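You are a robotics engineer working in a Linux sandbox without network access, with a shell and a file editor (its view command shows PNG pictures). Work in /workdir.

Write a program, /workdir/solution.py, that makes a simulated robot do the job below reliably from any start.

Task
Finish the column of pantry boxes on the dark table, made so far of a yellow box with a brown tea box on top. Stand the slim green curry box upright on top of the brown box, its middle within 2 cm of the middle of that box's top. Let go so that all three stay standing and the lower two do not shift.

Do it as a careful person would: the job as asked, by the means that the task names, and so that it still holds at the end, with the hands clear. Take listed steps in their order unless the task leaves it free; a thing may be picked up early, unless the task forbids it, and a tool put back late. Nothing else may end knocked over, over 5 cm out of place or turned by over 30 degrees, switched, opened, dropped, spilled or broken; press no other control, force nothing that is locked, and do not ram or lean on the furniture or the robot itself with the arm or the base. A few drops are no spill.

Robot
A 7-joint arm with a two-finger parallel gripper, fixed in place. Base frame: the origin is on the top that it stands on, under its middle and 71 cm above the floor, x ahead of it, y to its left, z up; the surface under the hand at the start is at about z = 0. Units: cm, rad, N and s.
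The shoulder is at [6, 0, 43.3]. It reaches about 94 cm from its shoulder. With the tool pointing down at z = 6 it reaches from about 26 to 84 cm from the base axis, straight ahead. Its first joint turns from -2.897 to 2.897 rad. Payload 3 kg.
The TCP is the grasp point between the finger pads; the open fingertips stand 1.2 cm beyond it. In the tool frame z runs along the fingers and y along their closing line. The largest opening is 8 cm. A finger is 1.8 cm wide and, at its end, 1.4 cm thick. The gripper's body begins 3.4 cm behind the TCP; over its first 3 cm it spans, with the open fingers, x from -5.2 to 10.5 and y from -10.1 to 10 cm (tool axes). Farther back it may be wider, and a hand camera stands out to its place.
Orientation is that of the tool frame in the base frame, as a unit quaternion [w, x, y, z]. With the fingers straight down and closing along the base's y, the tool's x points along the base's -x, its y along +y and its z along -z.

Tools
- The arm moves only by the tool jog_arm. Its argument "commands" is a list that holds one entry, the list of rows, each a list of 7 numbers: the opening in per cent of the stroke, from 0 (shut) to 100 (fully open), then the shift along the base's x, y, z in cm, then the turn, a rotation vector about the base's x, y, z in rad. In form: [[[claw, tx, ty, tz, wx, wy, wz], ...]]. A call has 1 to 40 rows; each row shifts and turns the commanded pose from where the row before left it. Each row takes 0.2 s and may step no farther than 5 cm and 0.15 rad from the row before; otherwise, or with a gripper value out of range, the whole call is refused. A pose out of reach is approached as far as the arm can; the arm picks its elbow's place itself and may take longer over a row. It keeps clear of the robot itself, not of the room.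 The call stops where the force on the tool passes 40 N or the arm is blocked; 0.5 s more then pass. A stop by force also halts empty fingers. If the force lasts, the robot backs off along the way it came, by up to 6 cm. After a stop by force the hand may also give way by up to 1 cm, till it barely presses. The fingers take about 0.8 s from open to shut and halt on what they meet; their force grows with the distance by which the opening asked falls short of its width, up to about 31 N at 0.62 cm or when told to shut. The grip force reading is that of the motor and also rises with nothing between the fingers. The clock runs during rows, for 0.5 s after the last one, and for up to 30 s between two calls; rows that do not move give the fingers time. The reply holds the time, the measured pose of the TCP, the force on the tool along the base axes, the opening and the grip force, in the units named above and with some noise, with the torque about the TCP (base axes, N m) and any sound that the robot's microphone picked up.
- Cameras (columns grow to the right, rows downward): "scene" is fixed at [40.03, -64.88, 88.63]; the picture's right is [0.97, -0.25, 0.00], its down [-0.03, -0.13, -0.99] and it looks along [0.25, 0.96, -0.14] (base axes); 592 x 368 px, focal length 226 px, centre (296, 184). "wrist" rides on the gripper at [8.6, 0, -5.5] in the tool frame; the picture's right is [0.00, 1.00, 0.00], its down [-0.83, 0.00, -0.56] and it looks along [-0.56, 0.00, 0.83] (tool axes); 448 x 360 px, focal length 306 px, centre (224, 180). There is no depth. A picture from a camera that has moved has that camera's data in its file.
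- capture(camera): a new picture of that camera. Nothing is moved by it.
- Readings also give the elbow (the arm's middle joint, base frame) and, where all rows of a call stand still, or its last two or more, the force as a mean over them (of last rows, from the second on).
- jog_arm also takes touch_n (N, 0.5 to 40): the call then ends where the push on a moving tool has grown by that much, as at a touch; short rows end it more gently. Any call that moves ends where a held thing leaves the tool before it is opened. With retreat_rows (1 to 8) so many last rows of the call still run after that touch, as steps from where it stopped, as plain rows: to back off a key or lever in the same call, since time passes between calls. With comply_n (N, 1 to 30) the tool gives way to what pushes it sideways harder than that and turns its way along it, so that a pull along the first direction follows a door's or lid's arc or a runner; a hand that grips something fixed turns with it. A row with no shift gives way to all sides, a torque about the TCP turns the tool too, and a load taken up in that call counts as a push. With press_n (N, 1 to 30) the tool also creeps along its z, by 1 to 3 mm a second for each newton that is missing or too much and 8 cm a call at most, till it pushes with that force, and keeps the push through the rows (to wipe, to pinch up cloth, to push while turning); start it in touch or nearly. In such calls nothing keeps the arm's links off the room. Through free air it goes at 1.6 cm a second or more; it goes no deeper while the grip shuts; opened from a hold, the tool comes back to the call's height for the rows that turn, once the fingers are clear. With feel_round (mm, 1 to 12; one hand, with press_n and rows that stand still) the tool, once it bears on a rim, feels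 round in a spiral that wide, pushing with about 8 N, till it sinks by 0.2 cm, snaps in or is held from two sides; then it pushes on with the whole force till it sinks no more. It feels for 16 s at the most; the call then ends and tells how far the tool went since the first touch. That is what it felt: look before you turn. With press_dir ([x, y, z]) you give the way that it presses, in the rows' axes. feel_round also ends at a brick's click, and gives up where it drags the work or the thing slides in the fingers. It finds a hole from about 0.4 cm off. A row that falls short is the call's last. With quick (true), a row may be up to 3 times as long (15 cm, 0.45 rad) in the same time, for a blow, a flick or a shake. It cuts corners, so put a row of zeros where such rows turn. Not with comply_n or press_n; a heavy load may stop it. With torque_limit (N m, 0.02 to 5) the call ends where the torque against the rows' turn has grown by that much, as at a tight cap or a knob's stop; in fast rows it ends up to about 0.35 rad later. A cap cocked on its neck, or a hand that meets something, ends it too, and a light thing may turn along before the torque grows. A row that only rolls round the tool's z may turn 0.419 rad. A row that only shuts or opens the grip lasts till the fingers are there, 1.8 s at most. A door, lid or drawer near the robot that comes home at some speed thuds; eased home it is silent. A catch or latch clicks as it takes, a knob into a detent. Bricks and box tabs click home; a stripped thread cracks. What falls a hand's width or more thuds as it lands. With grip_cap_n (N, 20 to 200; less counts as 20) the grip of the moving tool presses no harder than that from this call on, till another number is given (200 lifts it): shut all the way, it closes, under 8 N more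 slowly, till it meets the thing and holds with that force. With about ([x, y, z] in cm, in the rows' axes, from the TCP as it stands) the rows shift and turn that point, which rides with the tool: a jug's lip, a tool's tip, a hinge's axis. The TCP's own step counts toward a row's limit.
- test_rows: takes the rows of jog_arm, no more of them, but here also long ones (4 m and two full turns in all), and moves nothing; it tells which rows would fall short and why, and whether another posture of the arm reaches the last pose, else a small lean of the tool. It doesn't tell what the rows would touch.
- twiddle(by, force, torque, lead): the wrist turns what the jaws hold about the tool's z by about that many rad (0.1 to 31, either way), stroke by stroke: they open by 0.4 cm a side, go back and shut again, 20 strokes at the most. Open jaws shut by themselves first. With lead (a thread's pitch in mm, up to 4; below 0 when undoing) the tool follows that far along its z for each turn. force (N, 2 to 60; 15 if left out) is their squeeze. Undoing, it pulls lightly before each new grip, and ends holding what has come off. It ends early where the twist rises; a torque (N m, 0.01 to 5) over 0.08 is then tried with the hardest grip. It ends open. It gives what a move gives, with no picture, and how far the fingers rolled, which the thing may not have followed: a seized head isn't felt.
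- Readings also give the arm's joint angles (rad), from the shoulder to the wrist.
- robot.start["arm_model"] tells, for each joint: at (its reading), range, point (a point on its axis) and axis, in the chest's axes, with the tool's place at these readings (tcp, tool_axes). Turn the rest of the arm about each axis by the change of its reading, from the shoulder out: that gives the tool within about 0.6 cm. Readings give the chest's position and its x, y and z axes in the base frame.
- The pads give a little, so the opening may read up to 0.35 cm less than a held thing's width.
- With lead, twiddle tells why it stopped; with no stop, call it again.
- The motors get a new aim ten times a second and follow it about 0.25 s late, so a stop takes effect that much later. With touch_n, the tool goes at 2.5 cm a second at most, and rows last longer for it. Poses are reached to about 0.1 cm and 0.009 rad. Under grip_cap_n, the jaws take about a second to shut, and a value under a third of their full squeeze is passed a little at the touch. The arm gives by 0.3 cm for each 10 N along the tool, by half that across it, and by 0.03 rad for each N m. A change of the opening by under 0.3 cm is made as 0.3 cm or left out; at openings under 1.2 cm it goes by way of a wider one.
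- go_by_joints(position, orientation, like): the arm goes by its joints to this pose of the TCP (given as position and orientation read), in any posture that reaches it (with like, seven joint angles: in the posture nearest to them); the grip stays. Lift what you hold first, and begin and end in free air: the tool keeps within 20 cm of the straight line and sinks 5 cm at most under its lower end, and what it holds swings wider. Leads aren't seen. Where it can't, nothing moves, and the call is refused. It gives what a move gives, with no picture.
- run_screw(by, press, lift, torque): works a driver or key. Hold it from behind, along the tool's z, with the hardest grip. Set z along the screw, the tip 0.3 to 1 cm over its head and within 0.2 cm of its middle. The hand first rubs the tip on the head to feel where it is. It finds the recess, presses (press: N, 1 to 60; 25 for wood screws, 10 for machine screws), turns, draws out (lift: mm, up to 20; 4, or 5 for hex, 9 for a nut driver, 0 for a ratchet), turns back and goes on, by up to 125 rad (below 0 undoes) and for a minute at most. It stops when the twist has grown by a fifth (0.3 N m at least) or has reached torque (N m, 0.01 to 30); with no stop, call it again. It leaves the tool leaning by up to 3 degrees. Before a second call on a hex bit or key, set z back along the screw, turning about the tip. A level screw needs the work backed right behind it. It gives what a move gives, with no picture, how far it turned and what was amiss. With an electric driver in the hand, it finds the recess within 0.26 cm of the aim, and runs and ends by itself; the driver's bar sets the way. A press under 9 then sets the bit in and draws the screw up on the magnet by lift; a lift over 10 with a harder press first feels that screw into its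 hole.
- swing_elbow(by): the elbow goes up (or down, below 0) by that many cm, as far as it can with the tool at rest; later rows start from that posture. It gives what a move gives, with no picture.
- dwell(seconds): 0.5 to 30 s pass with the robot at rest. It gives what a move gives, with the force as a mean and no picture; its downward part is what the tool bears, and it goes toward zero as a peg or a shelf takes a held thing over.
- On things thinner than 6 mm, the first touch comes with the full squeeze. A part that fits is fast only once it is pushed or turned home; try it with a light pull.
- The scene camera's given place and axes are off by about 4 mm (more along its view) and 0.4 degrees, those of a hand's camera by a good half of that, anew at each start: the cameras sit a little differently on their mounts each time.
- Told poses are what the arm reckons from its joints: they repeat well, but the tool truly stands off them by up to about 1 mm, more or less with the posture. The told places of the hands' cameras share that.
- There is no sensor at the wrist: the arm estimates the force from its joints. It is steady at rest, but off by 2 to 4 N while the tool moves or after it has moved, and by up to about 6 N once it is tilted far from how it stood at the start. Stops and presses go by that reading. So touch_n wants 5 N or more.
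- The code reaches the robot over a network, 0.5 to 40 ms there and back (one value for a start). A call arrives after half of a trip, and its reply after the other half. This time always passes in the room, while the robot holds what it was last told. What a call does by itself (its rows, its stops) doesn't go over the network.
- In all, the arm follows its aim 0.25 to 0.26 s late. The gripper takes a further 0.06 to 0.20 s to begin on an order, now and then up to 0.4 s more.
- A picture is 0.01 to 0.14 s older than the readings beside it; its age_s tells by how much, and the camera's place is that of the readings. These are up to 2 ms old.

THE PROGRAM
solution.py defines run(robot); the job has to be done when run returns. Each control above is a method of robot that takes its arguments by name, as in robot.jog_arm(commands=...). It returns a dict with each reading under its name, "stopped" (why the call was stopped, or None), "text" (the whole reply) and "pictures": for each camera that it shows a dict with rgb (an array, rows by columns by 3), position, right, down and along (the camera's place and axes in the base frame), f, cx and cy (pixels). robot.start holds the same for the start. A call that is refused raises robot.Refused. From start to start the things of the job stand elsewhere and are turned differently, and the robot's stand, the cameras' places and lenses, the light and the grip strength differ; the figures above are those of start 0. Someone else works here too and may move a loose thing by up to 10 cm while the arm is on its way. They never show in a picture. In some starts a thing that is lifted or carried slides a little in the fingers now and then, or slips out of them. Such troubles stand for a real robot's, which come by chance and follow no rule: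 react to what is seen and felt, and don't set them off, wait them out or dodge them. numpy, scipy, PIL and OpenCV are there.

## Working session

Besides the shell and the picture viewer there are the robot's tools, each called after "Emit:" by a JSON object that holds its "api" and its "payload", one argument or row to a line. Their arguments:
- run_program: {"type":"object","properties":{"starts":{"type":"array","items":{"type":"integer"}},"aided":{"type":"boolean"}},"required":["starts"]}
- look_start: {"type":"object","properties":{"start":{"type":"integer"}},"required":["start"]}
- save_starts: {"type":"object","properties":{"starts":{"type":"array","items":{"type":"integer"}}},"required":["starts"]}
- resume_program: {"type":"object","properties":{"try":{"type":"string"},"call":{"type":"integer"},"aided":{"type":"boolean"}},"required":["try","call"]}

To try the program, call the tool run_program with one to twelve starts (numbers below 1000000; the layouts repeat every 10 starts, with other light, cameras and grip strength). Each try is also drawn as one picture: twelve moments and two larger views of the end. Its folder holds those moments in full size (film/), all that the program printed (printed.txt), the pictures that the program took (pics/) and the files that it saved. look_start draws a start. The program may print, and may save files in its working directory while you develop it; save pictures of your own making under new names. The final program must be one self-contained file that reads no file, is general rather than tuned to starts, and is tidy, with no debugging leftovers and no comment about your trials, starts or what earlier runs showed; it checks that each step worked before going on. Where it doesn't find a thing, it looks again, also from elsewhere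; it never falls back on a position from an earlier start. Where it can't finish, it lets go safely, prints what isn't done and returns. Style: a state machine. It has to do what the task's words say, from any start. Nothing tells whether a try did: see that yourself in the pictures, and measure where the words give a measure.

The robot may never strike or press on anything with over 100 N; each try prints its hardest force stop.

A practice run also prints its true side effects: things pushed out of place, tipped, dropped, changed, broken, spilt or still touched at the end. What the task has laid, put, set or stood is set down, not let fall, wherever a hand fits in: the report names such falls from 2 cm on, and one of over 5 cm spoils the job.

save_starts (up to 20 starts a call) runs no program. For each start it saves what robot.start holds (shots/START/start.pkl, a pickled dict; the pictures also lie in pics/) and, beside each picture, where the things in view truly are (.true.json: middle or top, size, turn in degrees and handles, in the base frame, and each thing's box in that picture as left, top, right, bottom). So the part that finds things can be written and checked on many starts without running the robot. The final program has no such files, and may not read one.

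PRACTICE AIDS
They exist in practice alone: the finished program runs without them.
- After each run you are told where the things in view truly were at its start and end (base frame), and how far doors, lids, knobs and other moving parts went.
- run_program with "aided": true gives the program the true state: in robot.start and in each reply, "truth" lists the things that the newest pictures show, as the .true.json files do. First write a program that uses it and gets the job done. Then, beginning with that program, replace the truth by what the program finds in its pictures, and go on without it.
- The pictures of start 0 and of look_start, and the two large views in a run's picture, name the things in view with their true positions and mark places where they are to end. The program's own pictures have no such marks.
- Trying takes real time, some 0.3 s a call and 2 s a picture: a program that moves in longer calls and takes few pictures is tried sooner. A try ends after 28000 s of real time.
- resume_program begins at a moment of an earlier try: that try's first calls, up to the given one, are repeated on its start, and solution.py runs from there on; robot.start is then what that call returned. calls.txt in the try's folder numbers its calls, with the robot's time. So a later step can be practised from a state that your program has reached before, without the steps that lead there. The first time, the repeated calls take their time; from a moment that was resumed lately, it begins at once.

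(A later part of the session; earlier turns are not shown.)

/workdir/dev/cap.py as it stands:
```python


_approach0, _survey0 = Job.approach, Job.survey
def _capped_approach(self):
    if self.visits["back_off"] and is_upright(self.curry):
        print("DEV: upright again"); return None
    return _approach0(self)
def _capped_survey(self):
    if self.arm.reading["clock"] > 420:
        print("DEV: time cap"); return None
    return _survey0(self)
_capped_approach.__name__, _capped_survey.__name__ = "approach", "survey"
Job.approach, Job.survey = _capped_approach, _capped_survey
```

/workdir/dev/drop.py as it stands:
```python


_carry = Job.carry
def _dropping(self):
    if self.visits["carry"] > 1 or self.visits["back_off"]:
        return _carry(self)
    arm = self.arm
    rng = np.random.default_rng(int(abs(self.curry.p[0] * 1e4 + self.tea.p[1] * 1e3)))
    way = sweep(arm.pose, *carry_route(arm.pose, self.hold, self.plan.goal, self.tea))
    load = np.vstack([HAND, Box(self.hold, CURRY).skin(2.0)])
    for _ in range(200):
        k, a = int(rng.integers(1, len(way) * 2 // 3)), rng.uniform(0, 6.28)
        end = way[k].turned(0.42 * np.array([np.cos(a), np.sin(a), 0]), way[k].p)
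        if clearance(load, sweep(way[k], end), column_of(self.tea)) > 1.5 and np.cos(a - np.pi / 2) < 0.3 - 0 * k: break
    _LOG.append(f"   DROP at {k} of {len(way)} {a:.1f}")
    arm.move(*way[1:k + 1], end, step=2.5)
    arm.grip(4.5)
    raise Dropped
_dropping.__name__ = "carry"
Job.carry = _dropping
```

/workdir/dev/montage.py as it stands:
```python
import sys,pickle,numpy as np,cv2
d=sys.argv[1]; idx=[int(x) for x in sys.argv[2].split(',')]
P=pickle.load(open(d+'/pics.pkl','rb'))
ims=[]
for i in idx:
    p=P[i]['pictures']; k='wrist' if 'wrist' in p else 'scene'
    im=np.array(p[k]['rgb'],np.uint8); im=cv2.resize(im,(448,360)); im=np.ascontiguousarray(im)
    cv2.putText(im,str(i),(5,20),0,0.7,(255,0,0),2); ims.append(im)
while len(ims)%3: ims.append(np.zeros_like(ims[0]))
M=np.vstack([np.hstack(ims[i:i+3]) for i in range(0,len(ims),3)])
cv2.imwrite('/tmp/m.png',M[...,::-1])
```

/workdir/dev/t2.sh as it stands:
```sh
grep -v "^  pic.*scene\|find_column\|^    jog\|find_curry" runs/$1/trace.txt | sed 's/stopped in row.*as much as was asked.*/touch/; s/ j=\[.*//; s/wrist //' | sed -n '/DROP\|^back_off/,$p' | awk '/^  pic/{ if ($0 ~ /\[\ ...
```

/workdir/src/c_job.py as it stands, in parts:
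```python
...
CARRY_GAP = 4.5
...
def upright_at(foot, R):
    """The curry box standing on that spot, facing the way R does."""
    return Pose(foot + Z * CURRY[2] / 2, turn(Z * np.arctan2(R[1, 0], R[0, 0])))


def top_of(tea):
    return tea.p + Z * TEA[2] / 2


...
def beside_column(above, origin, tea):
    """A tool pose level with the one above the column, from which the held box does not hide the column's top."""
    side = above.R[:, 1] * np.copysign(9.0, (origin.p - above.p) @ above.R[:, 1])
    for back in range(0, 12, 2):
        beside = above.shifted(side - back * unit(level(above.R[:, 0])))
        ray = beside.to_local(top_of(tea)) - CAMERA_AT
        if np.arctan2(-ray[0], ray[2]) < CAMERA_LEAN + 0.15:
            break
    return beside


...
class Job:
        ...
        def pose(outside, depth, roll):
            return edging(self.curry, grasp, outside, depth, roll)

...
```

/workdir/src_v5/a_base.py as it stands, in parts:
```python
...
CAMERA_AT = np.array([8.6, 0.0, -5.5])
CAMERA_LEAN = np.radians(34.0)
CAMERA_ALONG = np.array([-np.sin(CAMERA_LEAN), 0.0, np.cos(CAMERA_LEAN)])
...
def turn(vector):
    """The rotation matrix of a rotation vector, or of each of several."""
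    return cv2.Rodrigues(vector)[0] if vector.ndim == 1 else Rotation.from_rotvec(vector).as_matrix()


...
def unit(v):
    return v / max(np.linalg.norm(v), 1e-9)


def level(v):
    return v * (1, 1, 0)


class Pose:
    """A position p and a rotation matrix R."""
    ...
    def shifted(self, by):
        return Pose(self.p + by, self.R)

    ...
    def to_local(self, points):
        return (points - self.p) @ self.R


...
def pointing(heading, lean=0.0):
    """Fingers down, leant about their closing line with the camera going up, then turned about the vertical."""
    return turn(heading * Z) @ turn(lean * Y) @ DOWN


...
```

Emit:
{"api": "run_program", "payload": {
  "starts": [134,135,136,137,138,139,140,141,142,143],
  "aided": true
}}

```text
start 134: the program ran to its end; ended at 49 s after 31 calls; force stops 0; side effects: none; picture: runs/070_start134/film.png
truly, at the start (base frame, cm): curry roux box middle [19.5, 64.5, 8.0], turned 180.0 degrees; roasted tea box middle [30.0, 50.0, 21.0], turned 180.0 degrees; barley tea box middle [30.0, 50.0, 7.5], turned 180.0 degrees
truly, at the end (base frame, cm): curry roux box middle [30.0, 50.1, 35.0], turned 179.0 degrees; roasted tea box middle [30.0, 50.0, 21.0], turned 180.0 degrees
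truly, parts that move: dumpling press leaf turns from 0 (shut) to 180 (open) degrees: -0 at the start, -0 to -0 on the way, -0 at the end; rice cooker start key slides from 0 (shut) to 2 (open) mm: -0 at the start, -0 to -0 on the way, -0 at the end
Done: the curry box stands on the brown box, 0.3 cm from the middle of its top.

start 135: the program ran to its end; ended at 45 s after 31 calls; force stops 0; side effects: none; picture: runs/070_start135/film.png
truly, at the start (base frame, cm): curry roux box middle [18.6, 67.2, 8.0], turned 180.0 degrees; roasted tea box middle [25.0, 50.0, 21.0], turned 180.0 degrees
truly, at the end (base frame, cm): curry roux box middle [25.1, 50.0, 35.0], turned -180.0 degrees; roasted tea box middle [25.1, 50.1, 21.0], turned 180.0 degrees
truly, parts that move: dumpling press leaf turns from 0 (shut) to 180 (open) degrees: -0 at the start, -0 to -0 on the way, -0 at the end
Done: the curry box stands on the brown box, 0.2 cm from the middle of its top.

start 136: the program ran to its end; ended at 48 s after 31 calls; force stops 0; side effects: none; picture: runs/070_start136/film.png
truly, at the start (base frame, cm): curry roux box middle [18.8, 60.9, 8.0], turned 180.0 degrees; roasted tea box middle [30.0, 50.0, 21.0], turned 180.0 degrees
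truly, at the end (base frame, cm): curry roux box middle [30.1, 50.1, 35.0], turned -180.0 degrees; roasted tea box middle [30.1, 50.1, 21.0], turned 180.0 degrees
truly, parts that move: dumpling press leaf turns from 0 (shut) to 180 (open) degrees: -0 at the start, -0 to -0 on the way, -0 at the end; rice cooker start key slides from 0 (shut) to 2 (open) mm: -0 at the start, -0 to -0 on the way, -0 at the end
Done: the curry box stands on the brown box, 0.0 cm from the middle of its top.

start 137: the program ran to its end; ended at 381 s after 238 calls; force stops 0; side effects: none; picture: runs/070_start137/film.png
truly, at the start (base frame, cm): curry roux box middle [25.5, 61.5, 8.0], turned 180.0 degrees; roasted tea box middle [25.0, 50.0, 21.0], turned 180.0 degrees
truly, at the end (base frame, cm): curry roux box middle [24.8, 49.9, 35.0], turned 176.0 degrees; roasted tea box middle [25.0, 50.0, 21.0], turned 180.0 degrees
truly, parts that move: dumpling press leaf turns from 0 (shut) to 180 (open) degrees: -0 at the start, -0 to -0 on the way, -0 at the end
The curry box has slid in the fingers.
The curry box has slid in the fingers.
The curry box slipped out of the fingers.
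The curry box has slid in the fingers.
The column is not where it was seen before.
The column is not where it was seen before.
Done: the curry box stands on the brown box, 0.3 cm from the middle of its top.

start 138: the program ran to its end; ended at 93 s after 60 calls; force stops 0; side effects: none; picture: runs/070_start138/film.png
truly, at the start (base frame, cm): curry roux box middle [21.8, 68.7, 8.0], turned 180.0 degrees; roasted tea box middle [30.0, 50.0, 21.0], turned 180.0 degrees; rice cooker cancel key middle [-13.6, 34.8, 16.8], slid to -0.0 (shut 0.0, open 0.2)
truly, at the end (base frame, cm): curry roux box middle [30.0, 50.1, 35.0], turned 180.0 degrees; roasted tea box middle [30.0, 50.0, 21.0], turned 180.0 degrees
truly, parts that move: rice cooker cancel key slides from 0 (shut) to 2 (open) mm: -0 at the start, -0 to -0 on the way, -0 at the end; dumpling press leaf turns from 0 (shut) to 180 (open) degrees: -0 at the start, -0 to -0 on the way, -0 at the end
The curry box has slid in the fingers.
Done: the curry box stands on the brown box, 0.2 cm from the middle of its top.

start 139: the program ran to its end; ended at 169 s after 112 calls; force stops 0; side effects: none; picture: runs/070_start139/film.png
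truly, at the start (base frame, cm): curry roux box middle [31.1, 68.0, 8.0], turned 180.0 degrees; roasted tea box middle [30.0, 50.0, 21.0], turned 180.0 degrees
truly, at the end (base frame, cm): curry roux box middle [30.1, 49.9, 35.0], turned 180.0 degrees; roasted tea box middle [30.0, 50.0, 21.0], turned 180.0 degrees
truly, parts that move: dumpling press leaf turns from 0 (shut) to 180 (open) degrees: -0 at the start, -0 to -0 on the way, -0 at the end
The curry box slipped out of the fingers.
The curry box slipped out of the fingers.
The curry box has slid in the fingers.
Done: the curry box stands on the brown box, 0.2 cm from the middle of its top.

start 140: the program ran to its end; ended at 207 s after 143 calls; force stops 0; side effects: none; picture: runs/070_start140/film.png
truly, at the start (base frame, cm): curry roux box middle [12.0, 65.2, 8.0], turned 180.0 degrees; roasted tea box middle [25.0, 50.0, 21.0], turned 180.0 degrees
truly, at the end (base frame, cm): curry roux box middle [25.0, 50.1, 35.0], turned 179.0 degrees; roasted tea box middle [25.1, 50.1, 21.0], turned 180.0 degrees
truly, parts that move: dumpling press leaf turns from 0 (shut) to 180 (open) degrees: -0 at the start, -0 to -0 on the way, -0 at the end; rice cooker cancel key slides from 0 (shut) to 2 (open) mm: -0 at the start, -0 to -0 on the way, -0 at the end; rice cooker start key slides from 0 (shut) to 2 (open) mm: -0 at the start, -0 to -0 on the way, -0 at the end
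The curry box slipped out of the fingers.
The curry box has slid in the fingers.
The curry box slipped out of the fingers.
The curry box has slid in the fingers.
Done: the curry box stands on the brown box, 0.2 cm from the middle of its top.

start 141: the program ran to its end; ended at 45 s after 32 calls; force stops 0; side effects: none; picture: runs/070_start141/film.png
truly, at the start (base frame, cm): curry roux box middle [21.9, 56.7, 8.0], turned 180.0 degrees; roasted tea box middle [30.0, 50.0, 21.0], turned 180.0 degrees; sencha tin middle [-30.7, 50.7, 78.5], turned 81.0 degrees; sencha tin middle [-30.7, 59.1, 78.5], turned 66.0 degrees; sencha tin middle [-39.2, 50.7, 78.5], turned 99.0 degrees; roasted tea box middle [-30.1, 68.8, 79.0], turned 90.0 degrees; sencha tin middle [-39.2, 59.2, 78.5], turned 89.0 degrees; rice cooker start key middle [-13.6, 45.2, 16.8], slid to -0.0 (shut 0.0, open 0.2); rice cooker cancel key middle [-13.6, 34.8, 16.8], slid to -0.0 (shut 0.0, open 0.2); roasted tea box middle [-37.6, 68.8, 79.0], turned 92.0 degrees; rice cooker lid middle [-26.9, 40.0, 18.4], turned to -0.0 degrees (shut 0.0, open 88.0)
truly, at the end (base frame, cm): curry roux box middle [30.1, 49.9, 35.0], turned 179.0 degrees; roasted tea box middle [30.0, 50.0, 21.0], turned 180.0 degrees
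truly, parts that move: rice cooker start key slides from 0 (shut) to 2 (open) mm: -0 at the start, -0 to -0 on the way, -0 at the end; rice cooker cancel key slides from 0 (shut) to 2 (open) mm: -0 at the start, -0 to -0 on the way, -0 at the end; rice cooker lid turns from 0 (shut) to 88 (open) degrees: -0 at the start, -0 to -0 on the way, -0 at the end; dumpling press leaf turns from 0 (shut) to 180 (open) degrees: -0 at the start, -0 to -0 on the way, -0 at the end
Done: the curry box stands on the brown box, 0.0 cm from the middle of its top.

start 142: the program ran to its end; ended at 49 s after 32 calls; force stops 0; side effects: none; picture: runs/070_start142/film.png
truly, at the start (base frame, cm): curry roux box middle [26.1, 74.9, 8.0], turned 180.0 degrees; roasted tea box middle [30.0, 50.0, 21.0], turned 180.0 degrees; sencha tin middle [-30.7, 50.7, 78.5], turned 81.0 degrees; sencha tin middle [-30.7, 59.1, 78.5], turned 66.0 degrees; roasted tea box middle [-30.1, 68.8, 79.0], turned 90.0 degrees; rice cooker lid middle [-26.9, 40.0, 18.4], turned to -0.0 degrees (shut 0.0, open 88.0); hot water unlock key middle [-16.2, 70.8, 24.3], slid to -0.0 (shut 0.0, open 0.2)
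truly, at the end (base frame, cm): curry roux box middle [30.1, 49.9, 35.0], turned 179.0 degrees; roasted tea box middle [30.0, 50.0, 21.0], turned 180.0 degrees
truly, parts that move: rice cooker lid turns from 0 (shut) to 88 (open) degrees: -0 at the start, -0 to -0 on the way, -0 at the end; hot water unlock key slides from 0 (shut) to 2 (open) mm: -0 at the start, -0 to -0 on the way, -0 at the end; hot water key slides from 0 (shut) to 2 (open) mm: -0 at the start, -0 to -0 on the way, -0 at the end; dumpling press leaf turns from 0 (shut) to 180 (open) degrees: -0 at the start, -0 to -0 on the way, -0 at the end
Done: the curry box stands on the brown box, 0.2 cm from the middle of its top.

start 143: the program ran to its end; ended at 44 s after 31 calls; force stops 0; side effects: none; picture: runs/070_start143/film.png
truly, at the start (base frame, cm): curry roux box middle [22.7, 62.3, 8.0], turned 180.0 degrees; roasted tea box middle [30.0, 50.0, 21.0], turned 180.0 degrees
truly, at the end (base frame, cm): curry roux box middle [30.1, 49.9, 35.0], turned 179.0 degrees; roasted tea box middle [30.0, 50.0, 21.0], turned 180.0 degrees
truly, parts that move: dumpling press leaf turns from 0 (shut) to 180 (open) degrees: -0 at the start, -0 to -0 on the way, -0 at the end; rice cooker start key slides from 0 (shut) to 2 (open) mm: -0 at the start, -0 to -0 on the way, -0 at the end
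Done: the curry box stands on the brown box, 0.2 cm from the middle of its top.
```

```bash
cd /workdir; grep -v "^  pic.*scene\|^    jog" runs/070_start137/trace.txt | sed 's/stopped in row.*as much as was asked.*/touch/; s/ j=\[.*//; s/wrist //' | cut -c1-150 | grep -n -A9 "^carry" | head -90; grep -h -A4 "^carry" runs/070_start1*/trace.txt | grep find_column | cut -c1-120
```

```text
72:carry t=133.1 tcp=[28.37 61.91 17.22] gap=2.79
73-   STOP [28.26 58.64 38.03] F=[-0.6, -2.0, -0.1] stopped in row 12: the held thing left the tool; the commanded pose is now the measured one
74-back_off t=136.3 tcp=[28.26 58.64 38.03] gap=0.0
75-survey t=138.9 tcp=[28.31 58.65 44.1 ] gap=8.0
76-   find_curry [28.86 59.04  8.  ] rot[0. 0. 1.] c0.79 e0.70 v1.00
77-  pic 27 ['[29.1, 59.2, 8.0] yaw179.0 tilt0']
78-   find_column [24.85 49.79 21.  ] rot[ 0.  0. -3.] c0.78 e0.71 v1.00
79-   find_curry [28.52 59.35  8.  ] rot[  -0.   -0. -179.] c0.73 e0.74 v1.00
80-inspect t=146.5 tcp=[35.62 54.43 56.42] gap=8.0
81-  pic 28 ['[29.1, 59.2, 8.0] yaw179.0 tilt0']
--
121:carry t=223.3 tcp=[30.62 59.51 16.7 ] gap=2.79
122-  pic 44 ['[24.7, 49.9, 39.0] yaw177.0 tilt0']
123-   find_held [1.15 0.08 5.3 ] rot[174.   0. -47.] c0.90 e0.42 v0.69
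124-   find_column [18.17 49.88 21.  ] rot[ 0.  0. 10.] c0.68 e0.32 v0.03
125-  pic 45 ['[25.1, 58.9, 39.1] yaw177.0 tilt0']
126-   find_held [1.16 0.04 5.28] rot[174.   0. -47.] c0.90 e0.42 v0.69
127-   find_column [25.05 49.77 21.  ] rot[ 0.  0. -0.] c0.91 e0.13 v0.14
128-put_back t=236.2 tcp=[31.35 60.83 22.35] gap=2.79
129-  pic 46 ['[29.4, 60.8, 16.6] yaw180.0 tilt0']
130-   find_held [1.27 0.06 5.51] rot[174.   0. -47.] c0.88 e0.42 v0.72
--
157:carry t=287.0 tcp=[31.06 59.6  16.68] gap=2.79
158-  pic 57 ['[24.6, 50.0, 39.1] yaw177.0 tilt0']
159-   find_held [0.42 0.03 5.56] rot[174.  -0. -47.] c0.89 e0.42 v0.72
160-   find_column [21.67 50.01 21.  ] rot[  0.   0. 178.] c0.87 e0.23 v0.06
161-  pic 58 ['[25.2, 59.0, 39.0] yaw176.0 tilt0']
162-   find_held [0.38 0.06 5.57] rot[174.  -0. -47.] c0.89 e0.45 v0.72
163-   find_column [25.07 49.75 21.  ] rot[ 0.  0. -1.] c0.92 e0.15 v0.20
164-put_back t=299.9 tcp=[31.88 60.8  22.34] gap=2.79
165-  pic 59 ['[29.2, 60.9, 16.6] yaw179.0 tilt0']
166-   find_held [0.36 0.06 5.58] rot[174.  -0. -47.] c0.86 e0.44 v0.72
--
194:carry t=353.9 tcp=[30.86 59.74 16.1 ] gap=2.79
195-  pic 70 ['[24.7, 50.0, 39.1] yaw176.0 tilt0']
196-   find_held [-1.31  0.02  5.33] rot[  0. 135.  -0.] c0.94 e0.48 v0.83
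197-   find_column [33.49 38.45 21.  ] rot[  0.   0. 180.] c0.00 e0.30 v0.22
198-  pic 71 ['[27.3, 58.5, 39.0] yaw177.0 tilt0']
199-   find_held [-1.29  0.02  5.34] rot[  0. 135.  -0.] c0.95 e0.47 v0.83
200-   find_column [24.97 49.79 21.  ] rot[ 0.  0. -0.] c0.92 e0.52 v0.80
201-place t=361.6 tcp=[30.26 58.42 44.11] gap=2.79
202-  pic 72 ['[24.8, 49.8, 39.1] yaw177.0 tilt0']
203-   find_held [-1.29  0.01  5.37] rot[  0. 135.  -0.] c0.94 e0.47 v0.83
   find_column [30.   50.04 21.  ] rot[0. 0. 0.] c0.65 e0.60 v0.41
   find_column [25.13 50.05 21.  ] rot[ 0.  0. -0.] c0.62 e0.60 v0.41
   find_column [29.97 49.85 21.  ] rot[ 0.  0. -1.] c0.66 e0.62 v0.43
   find_column [18.17 49.88 21.  ] rot[ 0.  0. 10.] c0.68 e0.32 v0.03
   find_column [21.67 50.01 21.  ] rot[  0.   0. 178.] c0.87 e0.23 v0.06
   find_column [33.49 38.45 21.  ] rot[  0.   0. 180.] c0.00 e0.30 v0.22
   find_column [30.11 50.08 21.  ] rot[0. 0. 0.] c0.58 e0.60 v0.41
   find_column [29.93 49.99 21.  ] rot[ 0.  0. -0.] c0.64 e0.60 v0.39
   find_column [25.15 50.03 21.  ] rot[0. 0. 0.] c0.36 e0.58 v0.23
   find_column [30.3  49.92 21.  ] rot[0. 0. 1.] c0.52 e0.58 v0.33
   find_column [30.   49.98 21.  ] rot[ 0.  0. -0.] c0.51 e0.61 v0.31
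   find_column [29.98 50.43 21.  ] rot[0. 0. 0.] c0.55 e0.61 v0.31
```

```bash
cd /workdir && python dev/montage.py runs/070_start137 44,45,57,58,70,71; grep -A9 "^carry" runs/070_start140/trace.txt | tail -10 | cut -c1-140
```

```text
carry t=177.5 tcp=[15.12 58.04 16.21] gap=2.81 j=[ 1.35  0.55  0.06  2.07 -0.05  0.53 -1.71]
  pic 42 wrist ['[25.0, 50.1, 39.6] yaw180.0 tilt0']
   find_held [1.89 0.08 5.32] rot[180.  -1.  -1.] c0.94 e0.58 v0.81
   find_column [25.15 50.03 21.  ] rot[0. 0. 0.] c0.36 e0.58 v0.23
  pic 43 wrist ['[25.1, 59.1, 39.6] yaw179.0 tilt0']
   find_held [1.89 0.09 5.35] rot[180.  -1.  -1.] c0.94 e0.56 v0.81
   find_column [25.1  50.09 21.  ] rot[ 0.  0. -0.] c0.74 e0.78 v1.00
place t=185.7 tcp=[23.33 59.16 44.84] gap=2.81 j=[ 1.28  0.19  0.    1.78  0.    1.17 -1.84]
  pic 44 wrist ['[25.0, 50.2, 39.7] yaw179.0 tilt1']
   find_held [1.88 0.1  5.35] rot[180.  -1.  -1.] c0.94 e0.57 v0.81
```

View /tmp/m.png

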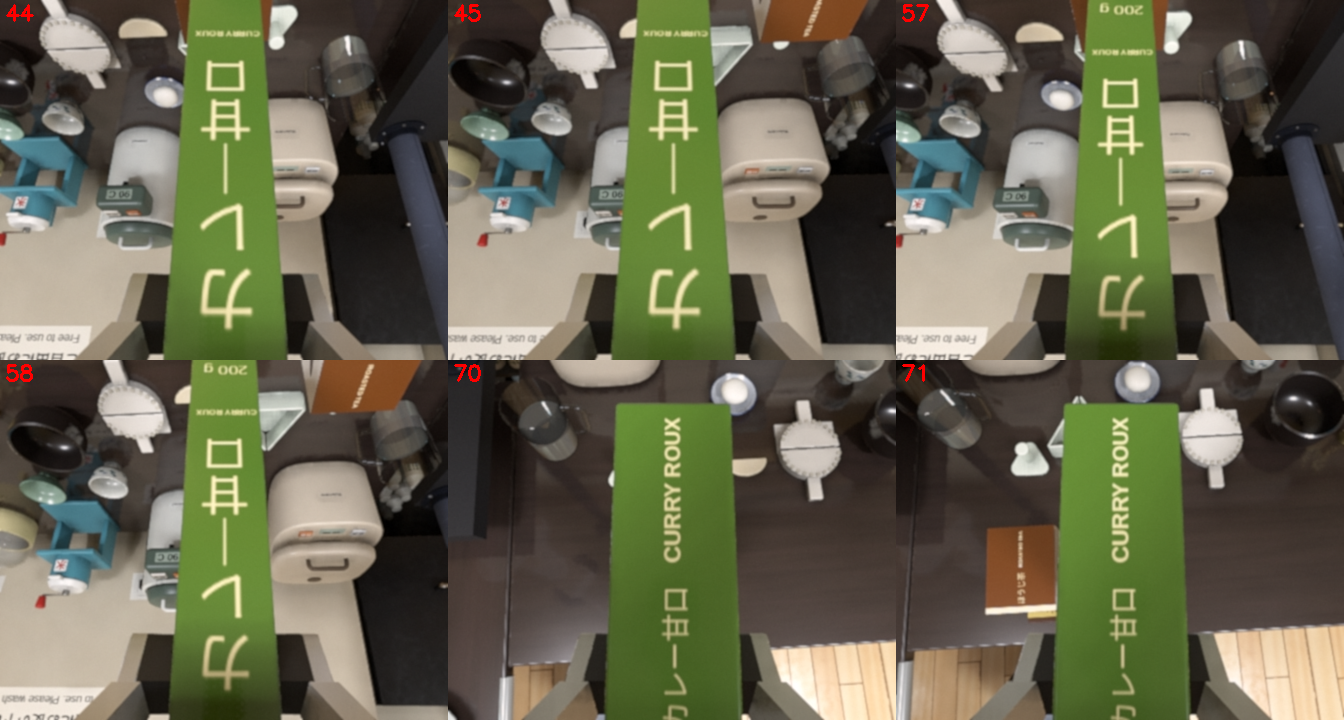

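```bash
cd /workdir && python - <<'EOF'
s=open('src/c_job.py').read()
s=s.replace('''    for back in range(0, 12, 2):
        beside = above.shifted(side - back * unit(level(above.R[:, 0])))
        ray = beside.to_local(top_of(tea)) - CAMERA_AT
        if np.arctan2(-ray[0], ray[2]) < CAMERA_LEAN + 0.15:
            break
    return beside
''','''    poses = [above.shifted(side + back * unit(level(above.R[:, 0]))) for back in sorted(range(-10, 13, 2), key=abs)]
    return max(poses, key=lambda pose: min(0.99, unit(pose.to_local(top_of(tea) + side) - CAMERA_AT) @ CAMERA_ALONG))
''')
s=s.replace('''"""A tool pose level with the one above the column, from which the held box does not hide the column's top."""''','''"""A tool pose level with the one above the column, from which the camera sees its top past the held box."""''')
open('src/c_job.py','w').write(s)
EOF
cat > /tmp/t.py <<'EOF'
import sys; sys.path.insert(0,'/workdir/dev')
from lib import *
tea=Pose((25,50,21)); 
for h in (0,np.pi):
  for lean in (-30,-15,0,15,30,45,60,80):
    on=Pose(R=turn(Z*h))@Pose((0,0,5.2),pointing(0,np.radians(lean)))
    above=(upright_at(top_of(tea),np.eye(3))@on).shifted(CARRY_GAP*Z)
    b=beside_column(above,Pose((25,62,8)),tea); r=b.to_local(top_of(tea))-CAMERA_AT
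    print(h,lean,b.p-above.p,np.degrees(np.arctan2(-r[0],r[2])-CAMERA_LEAN).round())
EOF
python /tmp/t.py; sed -i 's/> 420/> 600/' dev/cap.py; sh dev/t2.sh 070_start139 | head -60;  sh dev/t2.sh 070_start140 | head -50
```

```text
0 -30 [-12.   9.   0.] -13.0
0 -15 [-10.   9.   0.] -5.0
0 0 [-4.  9.  0.] -5.0
0 15 [0. 9. 0.] -4.0
0 30 [0. 9. 0.] 6.0
0 45 [4. 9. 0.] 7.0
0 60 [10.  9.  0.] 5.0
0 80 [10.  9.  0.] 19.0
3.141592653589793 -30 [12.  9.  0.] -13.0
3.141592653589793 -15 [10.  9.  0.] -5.0
3.141592653589793 0 [4. 9. 0.] -5.0
3.141592653589793 15 [0. 9. 0.] -4.0
3.141592653589793 30 [0. 9. 0.] 6.0
3.141592653589793 45 [-4.  9.  0.] 7.0
3.141592653589793 60 [-10.   9.   0.] 5.0
3.141592653589793 80 [-10.   9.   0.] 19.0
back_off t=24.2 tcp=[31.24 69.65 22.7 ] gap=0.0
survey t=27.7 tcp=[31.26 69.63 35.95] gap=8.0
 pic 7 ['[31.4, 69.4, 8.0] yaw-178.0 tilt0']
 find_fallen [31.42 69.38 8. ] top[-0. 0. 1.] front[-0.03 1. -0. ]
approach t=43.8 tcp=[37.6 66.6 48.97] gap=8.0
 follow_curry [31.25 69.39 8. ] rot[-0. -0. 1.] c0.97 e0.80 v1.00
 follow_curry [31.36 69.4 8. ] rot[-0. -0. 1.] c0.93 e0.73 v1.00
take t=58.9 tcp=[31.31 69.39 13.25] gap=8.0
 pic 12 ['[31.4, 69.3, 8.0] yaw-178.0 tilt0']
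 find_held [-0.04 -0.04 5.31] rot[-180. -0. 1.] c0.92 e0.53 v0.59
 pic 13 ['[31.4, 69.8, 11.0] yaw-178.0 tilt0']
 find_held [-0.04 -0.06 5.31] rot[-180. -0. 1.] c0.92 e0.54 v0.59
carry t=64.1 tcp=[31.44 69.81 16.16] gap=2.79
 STOP [31.06 65.24 34.91] F=[-1.0, -0.9, -0.5] stopped in row 11: the held thing left the tool; the commanded pose is now the measured one
back_off t=67.3 tcp=[31.06 65.24 34.91] gap=0.0
survey t=70.2 tcp=[31.06 65.24 40.92] gap=7.98
 pic 15 ['[31.3, 66.1, 8.0] yaw-179.0 tilt0']
 find_fallen [31.27 66.09 8. ] top[-0. -0. 1.] front[-0.03 1. 0. ]
approach t=86.2 tcp=[37.45 63.17 49.02] gap=7.98
 follow_curry [31.16 66.11 8. ] rot[ 0. -0. 1.] c0.97 e0.81 v1.00
 follow_curry [31.27 66.12 8. ] rot[ 0. -0. 1.] c0.93 e0.72 v1.00
take t=98.9 tcp=[31.29 66.04 13.23] gap=7.98
 pic 20 ['[31.3, 66.0, 8.0] yaw-179.0 tilt0']
 find_held [-0.13 -0.01 5.44] rot[-180. 0. 0.] c0.92 e0.55 v0.60
 pic 21 ['[31.2, 66.4, 9.4] yaw-179.0 tilt1']
 find_held [-0.16 0. 7.01] rot[-180. 0. 0.] c0.92 e0.56 v0.87
put_back t=102.6 tcp=[31.29 66.53 16.19] gap=2.79
 find_held [-0.14 -0. 7.01] rot[-180. 0. 0.] c0.92 e0.57 v0.87
 STOP [31.45 66.1 14.88] F=[-3.4, 0.7, -0.5] touch
 pic 23 ['[31.4, 66.0, 8.1] yaw-179.0 tilt1']
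 find_held [-0.17 -0. 7.05] rot[-180. 0. 0.] c0.92 e0.57 v0.87
survey t=113.0 tcp=[31.49 66.06 36.03] gap=8.0
 pic 25 ['[31.4, 65.9, 8.0] yaw-179.0 tilt0']
 find_fallen [31.5 65.94 8. ] top[-0. -0. 1.] front[-0.02 1. 0. ]
approach t=129.0 tcp=[37.64 63.04 48.96] gap=8.0
 follow_curry [31.39 65.95 8. ] rot[ 0. -0. 1.] c0.97 e0.81 v1.00
 follow_curry [31.51 65.98 8. ] rot[ 0. -0. 1.] c0.93 e0.72 v1.00
take t=141.8 tcp=[31.45 65.96 13.21] gap=8.0
 find_held [-0.1 -0.03 5.4 ] rot[-180. 1. -0.] c0.92 e0.54 v0.60
 pic 31 ['[31.5, 66.4, 11.0] yaw-179.0 tilt0']
 find_held [-0.14 -0.03 5.4 ] rot[-180. 1. -0.] c0.92 e0.55 v0.60
carry t=145.4 tcp=[31.46 66.4 16.21] gap=2.79
 pic 32 ['[30.1, 50.0, 39.7] yaw180.0 tilt0']
 find_held [-0.16 -0.01 5.43] rot[-180. 1. -0.] c0.92 e0.52 v0.60
place t=151.0 tcp=[30.14 50. 44.94] gap=2.79
 pic 33 ['[30.0, 50.0, 39.8] yaw-180.0 tilt0']
 find_held [-0.15 -0.04 5.42] rot[-180. 1. -0.] c0.92 e0.52 v0.60
 pic 34 ['[30.1, 49.9, 36.4] yaw180.0 tilt0']
 find_held [-0.14 -0.04 5.45] rot[-180. 1. -0.] c0.93 e0.53 v0.60
 STOP [30.02 49.97 40.23] F=[-1.3, -0.3, 0.3] touch
 pic 35 ['[30.0, 49.9, 35.0] yaw180.0 tilt0']
 find_held [-0.14 -0. 5.43] rot[-180. 1. -0.] c0.92 e0.53 v0.60
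verify t=165.3 tcp=[29.94 50.04 49.77] gap=8.0
 pic 36 ['[30.1, 49.9, 35.0] yaw180.0 tilt0']
 follow_curry [30.1 49.97 35. ] rot[ 0. 0. -0.] c0.90 e0.78 v0.89
back_off t=28.0 tcp=[16.98 59.58 41.44] gap=0.0
survey t=30.8 tcp=[16.96 59.59 47.43] gap=8.0
 pic 7 ['[16.4, 60.2, 8.0] yaw-180.0 tilt0']
 find_fallen [16.42 60.24 8. ] top[0. 0. 1.] front[-0.02 1. -0. ]
approach t=45.1 tcp=[23.18 58.5 49.02] gap=8.0
 follow_curry [16.49 60.24 8. ] rot[-0. 0. 0.] c0.97 e0.84 v1.00
 follow_curry [16.52 60.16 8. ] rot[-0. 0. 0.] c0.94 e0.77 v1.00
take t=57.4 tcp=[16.54 60.19 13.15] gap=8.0
 find_held [-0.11 0.09 5.24] rot[180. 0. 0.] c0.94 e0.54 v0.57
 pic 13 ['[16.3, 60.5, 8.2] yaw-180.0 tilt0']
 find_held [0.1 0.06 8.21] rot[180. 0. 0.] c0.86 e0.70 v0.98
put_back t=61.1 tcp=[16.27 60.5 16.21] gap=2.77
 pic 14 ['[16.3, 60.5, 8.1] yaw-180.0 tilt0']
 find_held [0.11 0.05 8.21] rot[180. 0. 0.] c0.86 e0.69 v0.98
 STOP [16.35 60.27 16.06] F=[-1.0, 1.9, -0.8] touch
 pic 15 ['[16.4, 60.3, 8.0] yaw-180.0 tilt0']
 find_held [0.12 0.1 8.18] rot[180. 0. 0.] c0.86 e0.70 v0.98
survey t=69.7 tcp=[16.31 60.24 36. ] gap=8.0
 find_fallen [16.51 60.38 8. ] top[-0. -0. 1.] front[-0.02 1. 0. ]
approach t=85.6 tcp=[23.25 58.61 48.98] gap=8.0
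 follow_curry [16.55 60.32 8. ] rot[ 0. -0. 0.] c0.97 e0.84 v1.00
 follow_curry [16.58 60.3 8. ] rot[ 0. -0. 0.] c0.94 e0.78 v1.00
take t=98.0 tcp=[16.5 60.27 13.23] gap=8.0
 find_held [-0.02 0.07 5.34] rot[180. -0. 0.] c0.94 e0.53 v0.59
 pic 23 ['[16.1, 60.6, 11.0] yaw-180.0 tilt0']
 find_held [-0.07 0.06 5.35] rot[180. -0. 0.] c0.94 e0.52 v0.59
carry t=101.4 tcp=[16.21 60.56 16.21] gap=2.81
 STOP [19.19 57.04 40.34] F=[0.2, 0.4, -0.6] stopped in row 14: the held thing left the tool; the commanded pose is now the measured one
back_off t=105.0 tcp=[19.19 57.04 40.34] gap=0.0
survey t=107.9 tcp=[19.2 57.03 46.41] gap=8.0
 pic 25 ['[19.0, 57.5, 8.0] yaw-179.0 tilt0']
 find_fallen [19.04 57.63 8. ] top[-0. 0. 1.] front[-0.03 1. -0. ]
approach t=123.8 tcp=[25.68 55.56 49.01] gap=8.0
 follow_curry [19.05 57.58 8. ] rot[-0. -0. 1.] c0.96 e0.74 v0.93
 follow_curry [19.09 57.52 8. ] rot[-0. -0. 1.] c0.94 e0.72 v1.00
take t=136.1 tcp=[16.26 57.49 13.23] gap=8.0
 find_held [2.77 0.06 5.45] rot[-180. 0. -0.] c0.92 e0.55 v0.87
 pic 31 ['[17.2, 57.8, 8.0] yaw-179.0 tilt0']
 find_held [1.27 0.02 8.35] rot[-180. 0. -0.] c0.92 e0.73 v1.00
put_back t=139.7 tcp=[15.98 57.85 16.25] gap=2.77
 find_held [1.25 0.02 8.35] rot[-180. 0. -0.] c0.92 e0.73 v1.00
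 STOP [16.03 57.82 16.25] F=[0.7, 1.7, 1.2] touch
 pic 33 ['[17.3, 57.7, 8.0] yaw-179.0 tilt1']
 find_held [1.26 0.02 8.35] rot[-180. 0. -0.] c0.92 e0.73 v1.00
survey t=147.3 tcp=[16.01 57.79 35.99] gap=8.0
 pic 35 ['[17.3, 57.7, 8.0] yaw-179.0 tilt0']
 find_fallen [17.32 57.75 8. ] top[-0. 0. 1.] front[-0.03 1. -0. ]
approach t=161.7 tcp=[23.97 55.93 48.96] gap=8.0
 follow_curry [17.34 57.68 8. ] rot[-0. -0. 1.] c0.97 e0.79 v0.99
 follow_curry [17.38 57.65 8. ] rot[-0. -0. 1.] c0.94 e0.74 v1.00
```

```bash
cd /workdir && cat src/[abc]_*.py dev/trace.py dev/drop.py dev/cap.py > solution.py
```

```text
(no output)
```

Emit:
{"api": "run_program", "payload": {
  "starts": [130,144,145,146,147,148,150,151,153,155],
  "aided": true
}}

```text
start 130: the program ran to its end; ended at 699 s after 357 calls; force stops 0; side effects: none; picture: runs/071_start130/film.png
truly, at the start (base frame, cm): curry roux box middle [12.0, 65.2, 8.0], turned 180.0 degrees; roasted tea box middle [25.0, 50.0, 21.0], turned 180.0 degrees; rice cooker start key middle [-18.6, 45.2, 16.8], slid to -0.0 (shut 0.0, open 0.2); rice cooker cancel key middle [-18.6, 34.8, 16.8], slid to -0.0 (shut 0.0, open 0.2)
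truly, at the end (base frame, cm): curry roux box middle [16.2, 35.7, 8.0], turned 60.0 degrees; roasted tea box middle [25.3, 49.6, 21.0], turned -178.0 degrees; barley tea box middle [25.4, 49.6, 7.5], turned -178.0 degrees; measuring jug middle [-5.0, 31.8, 6.0], turned 90.0 degrees; rice ball plunger middle [1.7, 43.1, 2.5], turned 90.0 degrees; rice cooker cancel key middle [-18.6, 34.8, 16.8], slid to -0.0 (shut 0.0, open 0.2); rice cooker start key middle [-18.6, 45.2, 16.8], slid to -0.0 (shut 0.0, open 0.2)
truly, parts that move: rice cooker start key slides from 0 (shut) to 2 (open) mm: -0 at the start, -0 to -0 on the way, -0 at the end; rice cooker cancel key slides from 0 (shut) to 2 (open) mm: -0 at the start, -0 to -0 on the way, -0 at the end; dumpling press leaf turns from 0 (shut) to 180 (open) degrees: -0 at the start, -0 to -0 on the way, -0 at the end
The curry box slipped out of the fingers.
The fingers have not taken the curry box well.
The curry box is not where it was seen before.
The curry box slipped out of the fingers.
DEV: time cap

start 144: the program ran to its end; ended at 651 s after 346 calls; force stops 1, the hardest at 40 N; side effects: none; picture: runs/071_start144/film.png
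truly, at the start (base frame, cm): curry roux box middle [19.5, 64.5, 8.0], turned 180.0 degrees; roasted tea box middle [30.0, 50.0, 21.0], turned 180.0 degrees
truly, at the end (base frame, cm): curry roux box middle [17.1, 62.5, 8.0], turned 120.0 degrees; roasted tea box middle [30.0, 50.0, 21.0], turned 180.0 degrees; barley tea box middle [30.0, 50.0, 7.5], turned 180.0 degrees; folded dumpling skin middle [7.2, 64.2, 0.4], turned 96.0 degrees; cooked rice portion middle [-8.3, 62.3, 2.5], turned 96.0 degrees; soy sauce dish middle [-8.4, 62.2, 0.9], turned 97.0 degrees; dumpling press middle [7.0, 81.7, 0.9], turned 81.0 degrees; dumpling press leaf middle [1.7, 82.6, 1.1], turned to -0.0 degrees (shut 0.0, open 180.0)
truly, parts that move: dumpling press leaf turns from 0 (shut) to 180 (open) degrees: -0 at the start, -0 to -0 on the way, -0 at the end; rice cooker cancel key slides from 0 (shut) to 2 (open) mm: -0 at the start, -0 to -0 on the way, -0 at the end; rice cooker start key slides from 0 (shut) to 2 (open) mm: -0 at the start, -0 to -0 on the way, -0 at the end; hot water unlock key slides from 0 (shut) to 2 (open) mm: -0 at the start, -0 to -0 on the way, -0 at the end; hot water key slides from 0 (shut) to 2 (open) mm: -0 at the start, -0 to -0 on the way, -0 at the end; hot water pot lid turns from 0 (shut) to 85 (open) degrees: -0 at the start, -0 to -0 on the way, -0 at the end; rice cooker lid turns from 0 (shut) to 88 (open) degrees: -0 at the start, -0 to -0 on the way, -0 at the end
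The curry box slipped out of the fingers.
The fingers have not taken the curry box well.
The fingers have not taken the curry box well.
The fingers did not get round the curry box.
The curry box slipped out of the fingers.
DEV: time cap

start 145: the program ran to its end; ended at 111 s after 72 calls; force stops 0; side effects: curry was dropped, not set down; picture: runs/071_start145/film.png
truly, at the start (base frame, cm): curry roux box middle [18.6, 67.2, 8.0], turned 180.0 degrees; roasted tea box middle [25.0, 50.0, 21.0], turned 180.0 degrees; barley tea box middle [25.0, 50.0, 7.5], turned 180.0 degrees
truly, at the end (base frame, cm): curry roux box middle [22.1, 66.3, 8.0], turned -180.0 degrees; roasted tea box middle [25.0, 50.0, 21.0], turned 180.0 degrees; barley tea box middle [25.0, 50.0, 7.5], turned 180.0 degrees
truly, parts that move: hot water unlock key slides from 0 (shut) to 2 (open) mm: -0 at the start, -0 to -0 on the way, -0 at the end; hot water key slides from 0 (shut) to 2 (open) mm: -0 at the start, -0 to -0 on the way, -0 at the end; dumpling press leaf turns from 0 (shut) to 180 (open) degrees: -0 at the start, -0 to -0 on the way, -0 at the end; rice cooker start key slides from 0 (shut) to 2 (open) mm: -0 at the start, -0 to -0 on the way, -0 at the end
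The curry box slipped out of the fingers.
DEV: upright again

start 146: the program ran to its end; ended at 416 s after 252 calls; force stops 0; side effects: curry was dropped, not set down; picture: runs/071_start146/film.png
truly, at the start (base frame, cm): curry roux box middle [18.8, 60.9, 8.0], turned 180.0 degrees; roasted tea box middle [30.0, 50.0, 21.0], turned 180.0 degrees
truly, at the end (base frame, cm): curry roux box middle [27.4, 65.8, 8.0], turned 0.0 degrees; roasted tea box middle [30.0, 50.0, 21.0], turned 180.0 degrees; barley tea box middle [30.0, 50.0, 7.5], turned 180.0 degrees
truly, parts that move: rice cooker start key slides from 0 (shut) to 2 (open) mm: -0 at the start, -0 to -0 on the way, -0 at the end; dumpling press leaf turns from 0 (shut) to 180 (open) degrees: -0 at the start, -0 to -0 on the way, -0 at the end
The curry box slipped out of the fingers.
The curry box slipped out of the fingers.
The curry box slipped out of the fingers.
The curry box slipped out of the fingers.
DEV: upright again

start 147: the program ran to its end; ended at 54 s after 37 calls; force stops 0; side effects: none; picture: runs/071_start147/film.png
truly, at the start (base frame, cm): curry roux box middle [25.5, 61.5, 8.0], turned 180.0 degrees; roasted tea box middle [25.0, 50.0, 21.0], turned 180.0 degrees; rice cooker start key middle [-18.6, 45.2, 16.8], slid to -0.0 (shut 0.0, open 0.2); rice cooker cancel key middle [-18.6, 34.8, 16.8], slid to -0.0 (shut 0.0, open 0.2); hot water unlock key middle [-21.2, 70.8, 24.3], slid to -0.0 (shut 0.0, open 0.2); hot water key middle [-21.2, 75.2, 24.3], slid to -0.0 (shut 0.0, open 0.2); rice cooker lid middle [-31.9, 40.0, 18.4], turned to -0.0 degrees (shut 0.0, open 88.0)
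truly, at the end (base frame, cm): curry roux box middle [26.3, 62.9, 8.0], turned 175.0 degrees; roasted tea box middle [25.0, 50.0, 21.0], turned 180.0 degrees; barley tea box middle [25.0, 50.0, 7.5], turned 180.0 degrees
truly, parts that move: rice cooker start key slides from 0 (shut) to 2 (open) mm: -0 at the start, -0 to -0 on the way, -0 at the end; rice cooker cancel key slides from 0 (shut) to 2 (open) mm: -0 at the start, -0 to -0 on the way, -0 at the end; hot water unlock key slides from 0 (shut) to 2 (open) mm: -0 at the start, -0 to -0 on the way, -0 at the end; hot water key slides from 0 (shut) to 2 (open) mm: -0 at the start, -0 to -0 on the way, -0 at the end; rice cooker lid turns from 0 (shut) to 88 (open) degrees: -0 at the start, -0 to -0 on the way, -0 at the end; dumpling press leaf turns from 0 (shut) to 180 (open) degrees: -0 at the start, -0 to -0 on the way, -0 at the end
The curry box slipped out of the fingers.
DEV: upright again

start 148: the program ran to its end; ended at 695 s after 394 calls; force stops 4, the hardest at 42 N; side effects: curry tipped; onigiri mould was pushed out of place; picture: runs/071_start148/film.png
truly, at the start (base frame, cm): curry roux box middle [21.8, 68.7, 8.0], turned 180.0 degrees; roasted tea box middle [30.0, 50.0, 21.0], turned 180.0 degrees; rice cooker cancel key middle [-13.6, 34.8, 16.8], slid to -0.0 (shut 0.0, open 0.2); rice cooker start key middle [-13.6, 45.2, 16.8], slid to -0.0 (shut 0.0, open 0.2); rice cooker lid middle [-26.9, 40.0, 18.4], turned to -0.0 degrees (shut 0.0, open 88.0); hot water unlock key middle [-16.2, 70.8, 24.3], slid to -0.0 (shut 0.0, open 0.2)
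truly, at the end (base frame, cm): curry roux box middle [14.2, 60.9, 1.4], turned 112.0 degrees; roasted tea box middle [30.0, 50.0, 21.0], turned 180.0 degrees; hot water unlock key middle [-16.2, 70.8, 24.3], slid to -0.0 (shut 0.0, open 0.2); hot water key middle [-16.2, 75.2, 24.3], slid to -0.0 (shut 0.0, open 0.2); rice cooker cancel key middle [-13.7, 34.6, 16.8], slid to -0.0 (shut 0.0, open 0.2); rice cooker lid middle [-27.0, 39.9, 18.4], turned to -0.0 degrees (shut 0.0, open 88.0); hot water pot lid middle [-29.3, 73.0, 25.5], turned to -0.0 degrees (shut 0.0, open 85.0); rice ball mould middle [-7.2, 51.2, 2.0], turned 116.0 degrees; cooked rice portion middle [-7.0, 64.0, 2.5], turned 90.0 degrees; soy sauce dish middle [-7.0, 64.0, 0.9], turned 90.0 degrees; rice ball plunger middle [6.7, 43.1, 2.5], turned 90.0 degrees; rice cooker middle [-24.1, 39.9, 8.3], turned 90.0 degrees; folded dumpling skin middle [5.1, 65.6, 0.4], turned 66.0 degrees; measuring jug middle [0.0, 31.8, 6.0], turned 90.0 degrees; electric hot water pot middle [-25.7, 73.0, 12.0], turned 90.0 degrees; dumpling press leaf middle [1.4, 77.0, 1.1], turned to -0.0 degrees (shut 0.0, open 180.0)
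truly, parts that move: rice cooker cancel key slides from 0 (shut) to 2 (open) mm: -0 at the start, -0 to -0 on the way, -0 at the end; rice cooker start key slides from 0 (shut) to 2 (open) mm: -0 at the start, -0 to -0 on the way, -0 at the end; rice cooker lid turns from 0 (shut) to 88 (open) degrees: -0 at the start, -0 to -0 on the way, -0 at the end; hot water unlock key slides from 0 (shut) to 2 (open) mm: -0 at the start, -0 to -0 on the way, -0 at the end; hot water key slides from 0 (shut) to 2 (open) mm: -0 at the start, -0 to -0 on the way, -0 at the end; dumpling press leaf turns from 0 (shut) to 180 (open) degrees: -0 at the start, -0 to -0 on the way, -0 at the end; hot water pot lid turns from 0 (shut) to 85 (open) degrees: -0 at the start, -0 to -0 on the way, -0 at the end
The curry box has slid in the fingers.
The curry box slipped out of the fingers.
The curry box slipped out of the fingers.
The fingers have not taken the curry box well.
DEV: time cap

start 150: the program ran to its end; ended at 660 s after 354 calls; force stops 0; side effects: curry was dropped, not set down; picture: runs/071_start150/film.png
truly, at the start (base frame, cm): curry roux box middle [12.0, 65.2, 8.0], turned 180.0 degrees; roasted tea box middle [25.0, 50.0, 21.0], turned 180.0 degrees
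truly, at the end (base frame, cm): curry roux box middle [14.3, 74.0, 8.0], turned -119.0 degrees; roasted tea box middle [25.0, 50.0, 21.0], turned 180.0 degrees; barley tea box middle [25.0, 50.0, 7.5], turned 180.0 degrees; folded dumpling skin middle [2.5, 65.0, 0.4], turned 90.0 degrees; dumpling press middle [1.2, 77.1, 0.9], turned 92.0 degrees; hot water unlock key middle [-21.2, 70.8, 24.3], slid to -0.0 (shut 0.0, open 0.2); hot water key middle [-21.2, 75.2, 24.3], slid to -0.0 (shut 0.0, open 0.2); dumpling press leaf middle [-4.2, 76.9, 1.1], turned to -0.0 degrees (shut 0.0, open 180.0); matcha bowl middle [-2.0, 92.0, 3.6], turned 90.0 degrees; rice ball mould middle [-3.2, 53.0, 2.0], turned 90.0 degrees
truly, parts that move: dumpling press leaf turns from 0 (shut) to 180 (open) degrees: -0 at the start, -0 to -0 on the way, -0 at the end; rice cooker start key slides from 0 (shut) to 2 (open) mm: -0 at the start, -0 to -0 on the way, -0 at the end; rice cooker cancel key slides from 0 (shut) to 2 (open) mm: -0 at the start, -0 to -0 on the way, -0 at the end; hot water unlock key slides from 0 (shut) to 2 (open) mm: -0 at the start, -0 to -0 on the way, -0 at the end; hot water key slides from 0 (shut) to 2 (open) mm: -0 at the start, -0 to -0 on the way, -0 at the end
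The curry box slipped out of the fingers.
The curry box has slid in the fingers.
The curry box has slid in the fingers.
DEV: time cap

start 151: the program ran to its end; ended at 477 s after 264 calls; force stops 1, the hardest at 40 N; side effects: none; picture: runs/071_start151/film.png
truly, at the start (base frame, cm): curry roux box middle [21.9, 56.7, 8.0], turned 180.0 degrees; roasted tea box middle [30.0, 50.0, 21.0], turned 180.0 degrees; sencha tin middle [-30.7, 50.7, 78.5], turned 81.0 degrees; rice cooker start key middle [-13.6, 45.2, 16.8], slid to -0.0 (shut 0.0, open 0.2); sencha tin middle [-30.8, 59.1, 78.5], turned 66.0 degrees; rice cooker lid middle [-26.9, 40.0, 18.4], turned to -0.0 degrees (shut 0.0, open 88.0); rice cooker cancel key middle [-13.6, 34.8, 16.8], slid to -0.0 (shut 0.0, open 0.2); hot water unlock key middle [-16.2, 70.8, 24.3], slid to -0.0 (shut 0.0, open 0.2); sencha tin middle [-39.2, 50.6, 78.5], turned 99.0 degrees; hot water key middle [-16.2, 75.2, 24.3], slid to -0.0 (shut 0.0, open 0.2); hot water pot lid middle [-29.3, 73.0, 25.5], turned to -0.0 degrees (shut 0.0, open 85.0); roasted tea box middle [-30.1, 68.7, 79.0], turned 90.0 degrees; sencha tin middle [-39.2, 59.2, 78.5], turned 89.0 degrees; rice cooker middle [-24.0, 40.0, 8.3], turned 90.0 degrees; flowered tea cup middle [-31.1, 78.8, 75.8], turned 99.0 degrees
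truly, at the end (base frame, cm): curry roux box middle [24.7, 65.9, 8.0], turned 90.0 degrees; roasted tea box middle [30.0, 50.0, 21.0], turned -180.0 degrees; barley tea box middle [30.0, 50.0, 7.5], turned 180.0 degrees
truly, parts that move: rice cooker start key slides from 0 (shut) to 2 (open) mm: -0 at the start, -0 to -0 on the way, -0 at the end; rice cooker lid turns from 0 (shut) to 88 (open) degrees: -0 at the start, -0 to -0 on the way, -0 at the end; rice cooker cancel key slides from 0 (shut) to 2 (open) mm: -0 at the start, -0 to -0 on the way, -0 at the end; hot water unlock key slides from 0 (shut) to 2 (open) mm: -0 at the start, -0 to -0 on the way, -0 at the end; hot water key slides from 0 (shut) to 2 (open) mm: -0 at the start, -0 to -0 on the way, -0 at the end; hot water pot lid turns from 0 (shut) to 85 (open) degrees: -0 at the start, -0 to -0 on the way, -0 at the end; dumpling press leaf turns from 0 (shut) to 180 (open) degrees: -0 at the start, -0 to -0 on the way, -0 at the end
The curry box slipped out of the fingers.
DEV: upright again

start 153: the program ran to its end; ended at 70 s after 38 calls; force stops 0; side effects: none; picture: runs/071_start153/film.png
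truly, at the start (base frame, cm): curry roux box middle [22.7, 62.3, 8.0], turned 180.0 degrees; roasted tea box middle [30.0, 50.0, 21.0], turned 180.0 degrees; rice cooker cancel key middle [-13.6, 34.8, 16.8], slid to -0.0 (shut 0.0, open 0.2)
truly, at the end (base frame, cm): curry roux box middle [25.6, 57.3, 7.8], turned -175.0 degrees; roasted tea box middle [29.9, 49.8, 21.0], turned -178.0 degrees; barley tea box middle [29.9, 49.8, 7.5], turned -178.0 degrees
truly, parts that move: rice cooker cancel key slides from 0 (shut) to 2 (open) mm: -0 at the start, -0 to -0 on the way, -0 at the end; hot water unlock key slides from 0 (shut) to 2 (open) mm: -0 at the start, -0 to -0 on the way, -0 at the end; hot water key slides from 0 (shut) to 2 (open) mm: -0 at the start, -0 to -0 on the way, -0 at the end; dumpling press leaf turns from 0 (shut) to 180 (open) degrees: -0 at the start, -0 to -0 on the way, -0 at the end; rice cooker start key slides from 0 (shut) to 2 (open) mm: -0 at the start, -0 to -0 on the way, -0 at the end
The curry box slipped out of the fingers.
Not done: the curry box is not standing on the column, because the hand cannot get at it.

start 155: the program ran to its end; ended at 160 s after 104 calls; force stops 0; side effects: none; picture: runs/071_start155/film.png
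truly, at the start (base frame, cm): curry roux box middle [18.6, 67.2, 8.0], turned 180.0 degrees; roasted tea box middle [25.0, 50.0, 21.0], turned 180.0 degrees; rice cooker start key middle [-18.6, 45.2, 16.8], slid to -0.0 (shut 0.0, open 0.2); rice cooker lid middle [-31.9, 40.0, 18.4], turned to -0.0 degrees (shut 0.0, open 88.0); sencha tin middle [-35.7, 50.7, 78.5], turned 81.0 degrees; hot water unlock key middle [-21.2, 70.8, 24.3], slid to -0.0 (shut 0.0, open 0.2); sencha tin middle [-35.7, 59.1, 78.5], turned 66.0 degrees; hot water key middle [-21.2, 75.2, 24.3], slid to -0.0 (shut 0.0, open 0.2)
truly, at the end (base frame, cm): curry roux box middle [19.9, 65.8, 8.0], turned 180.0 degrees; roasted tea box middle [24.9, 49.6, 21.0], turned -177.0 degrees; barley tea box middle [24.9, 49.7, 7.5], turned -177.0 degrees
truly, parts that move: rice cooker start key slides from 0 (shut) to 2 (open) mm: -0 at the start, -0 to -0 on the way, -0 at the end; rice cooker lid turns from 0 (shut) to 88 (open) degrees: -0 at the start, -0 to -0 on the way, -0 at the end; hot water unlock key slides from 0 (shut) to 2 (open) mm: -0 at the start, -0 to -0 on the way, -0 at the end; hot water key slides from 0 (shut) to 2 (open) mm: -0 at the start, -0 to -0 on the way, -0 at the end; dumpling press leaf turns from 0 (shut) to 180 (open) degrees: -0 at the start, -0 to -0 on the way, -0 at the end
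The curry box has slid in the fingers.
The curry box slipped out of the fingers.
DEV: upright again
```

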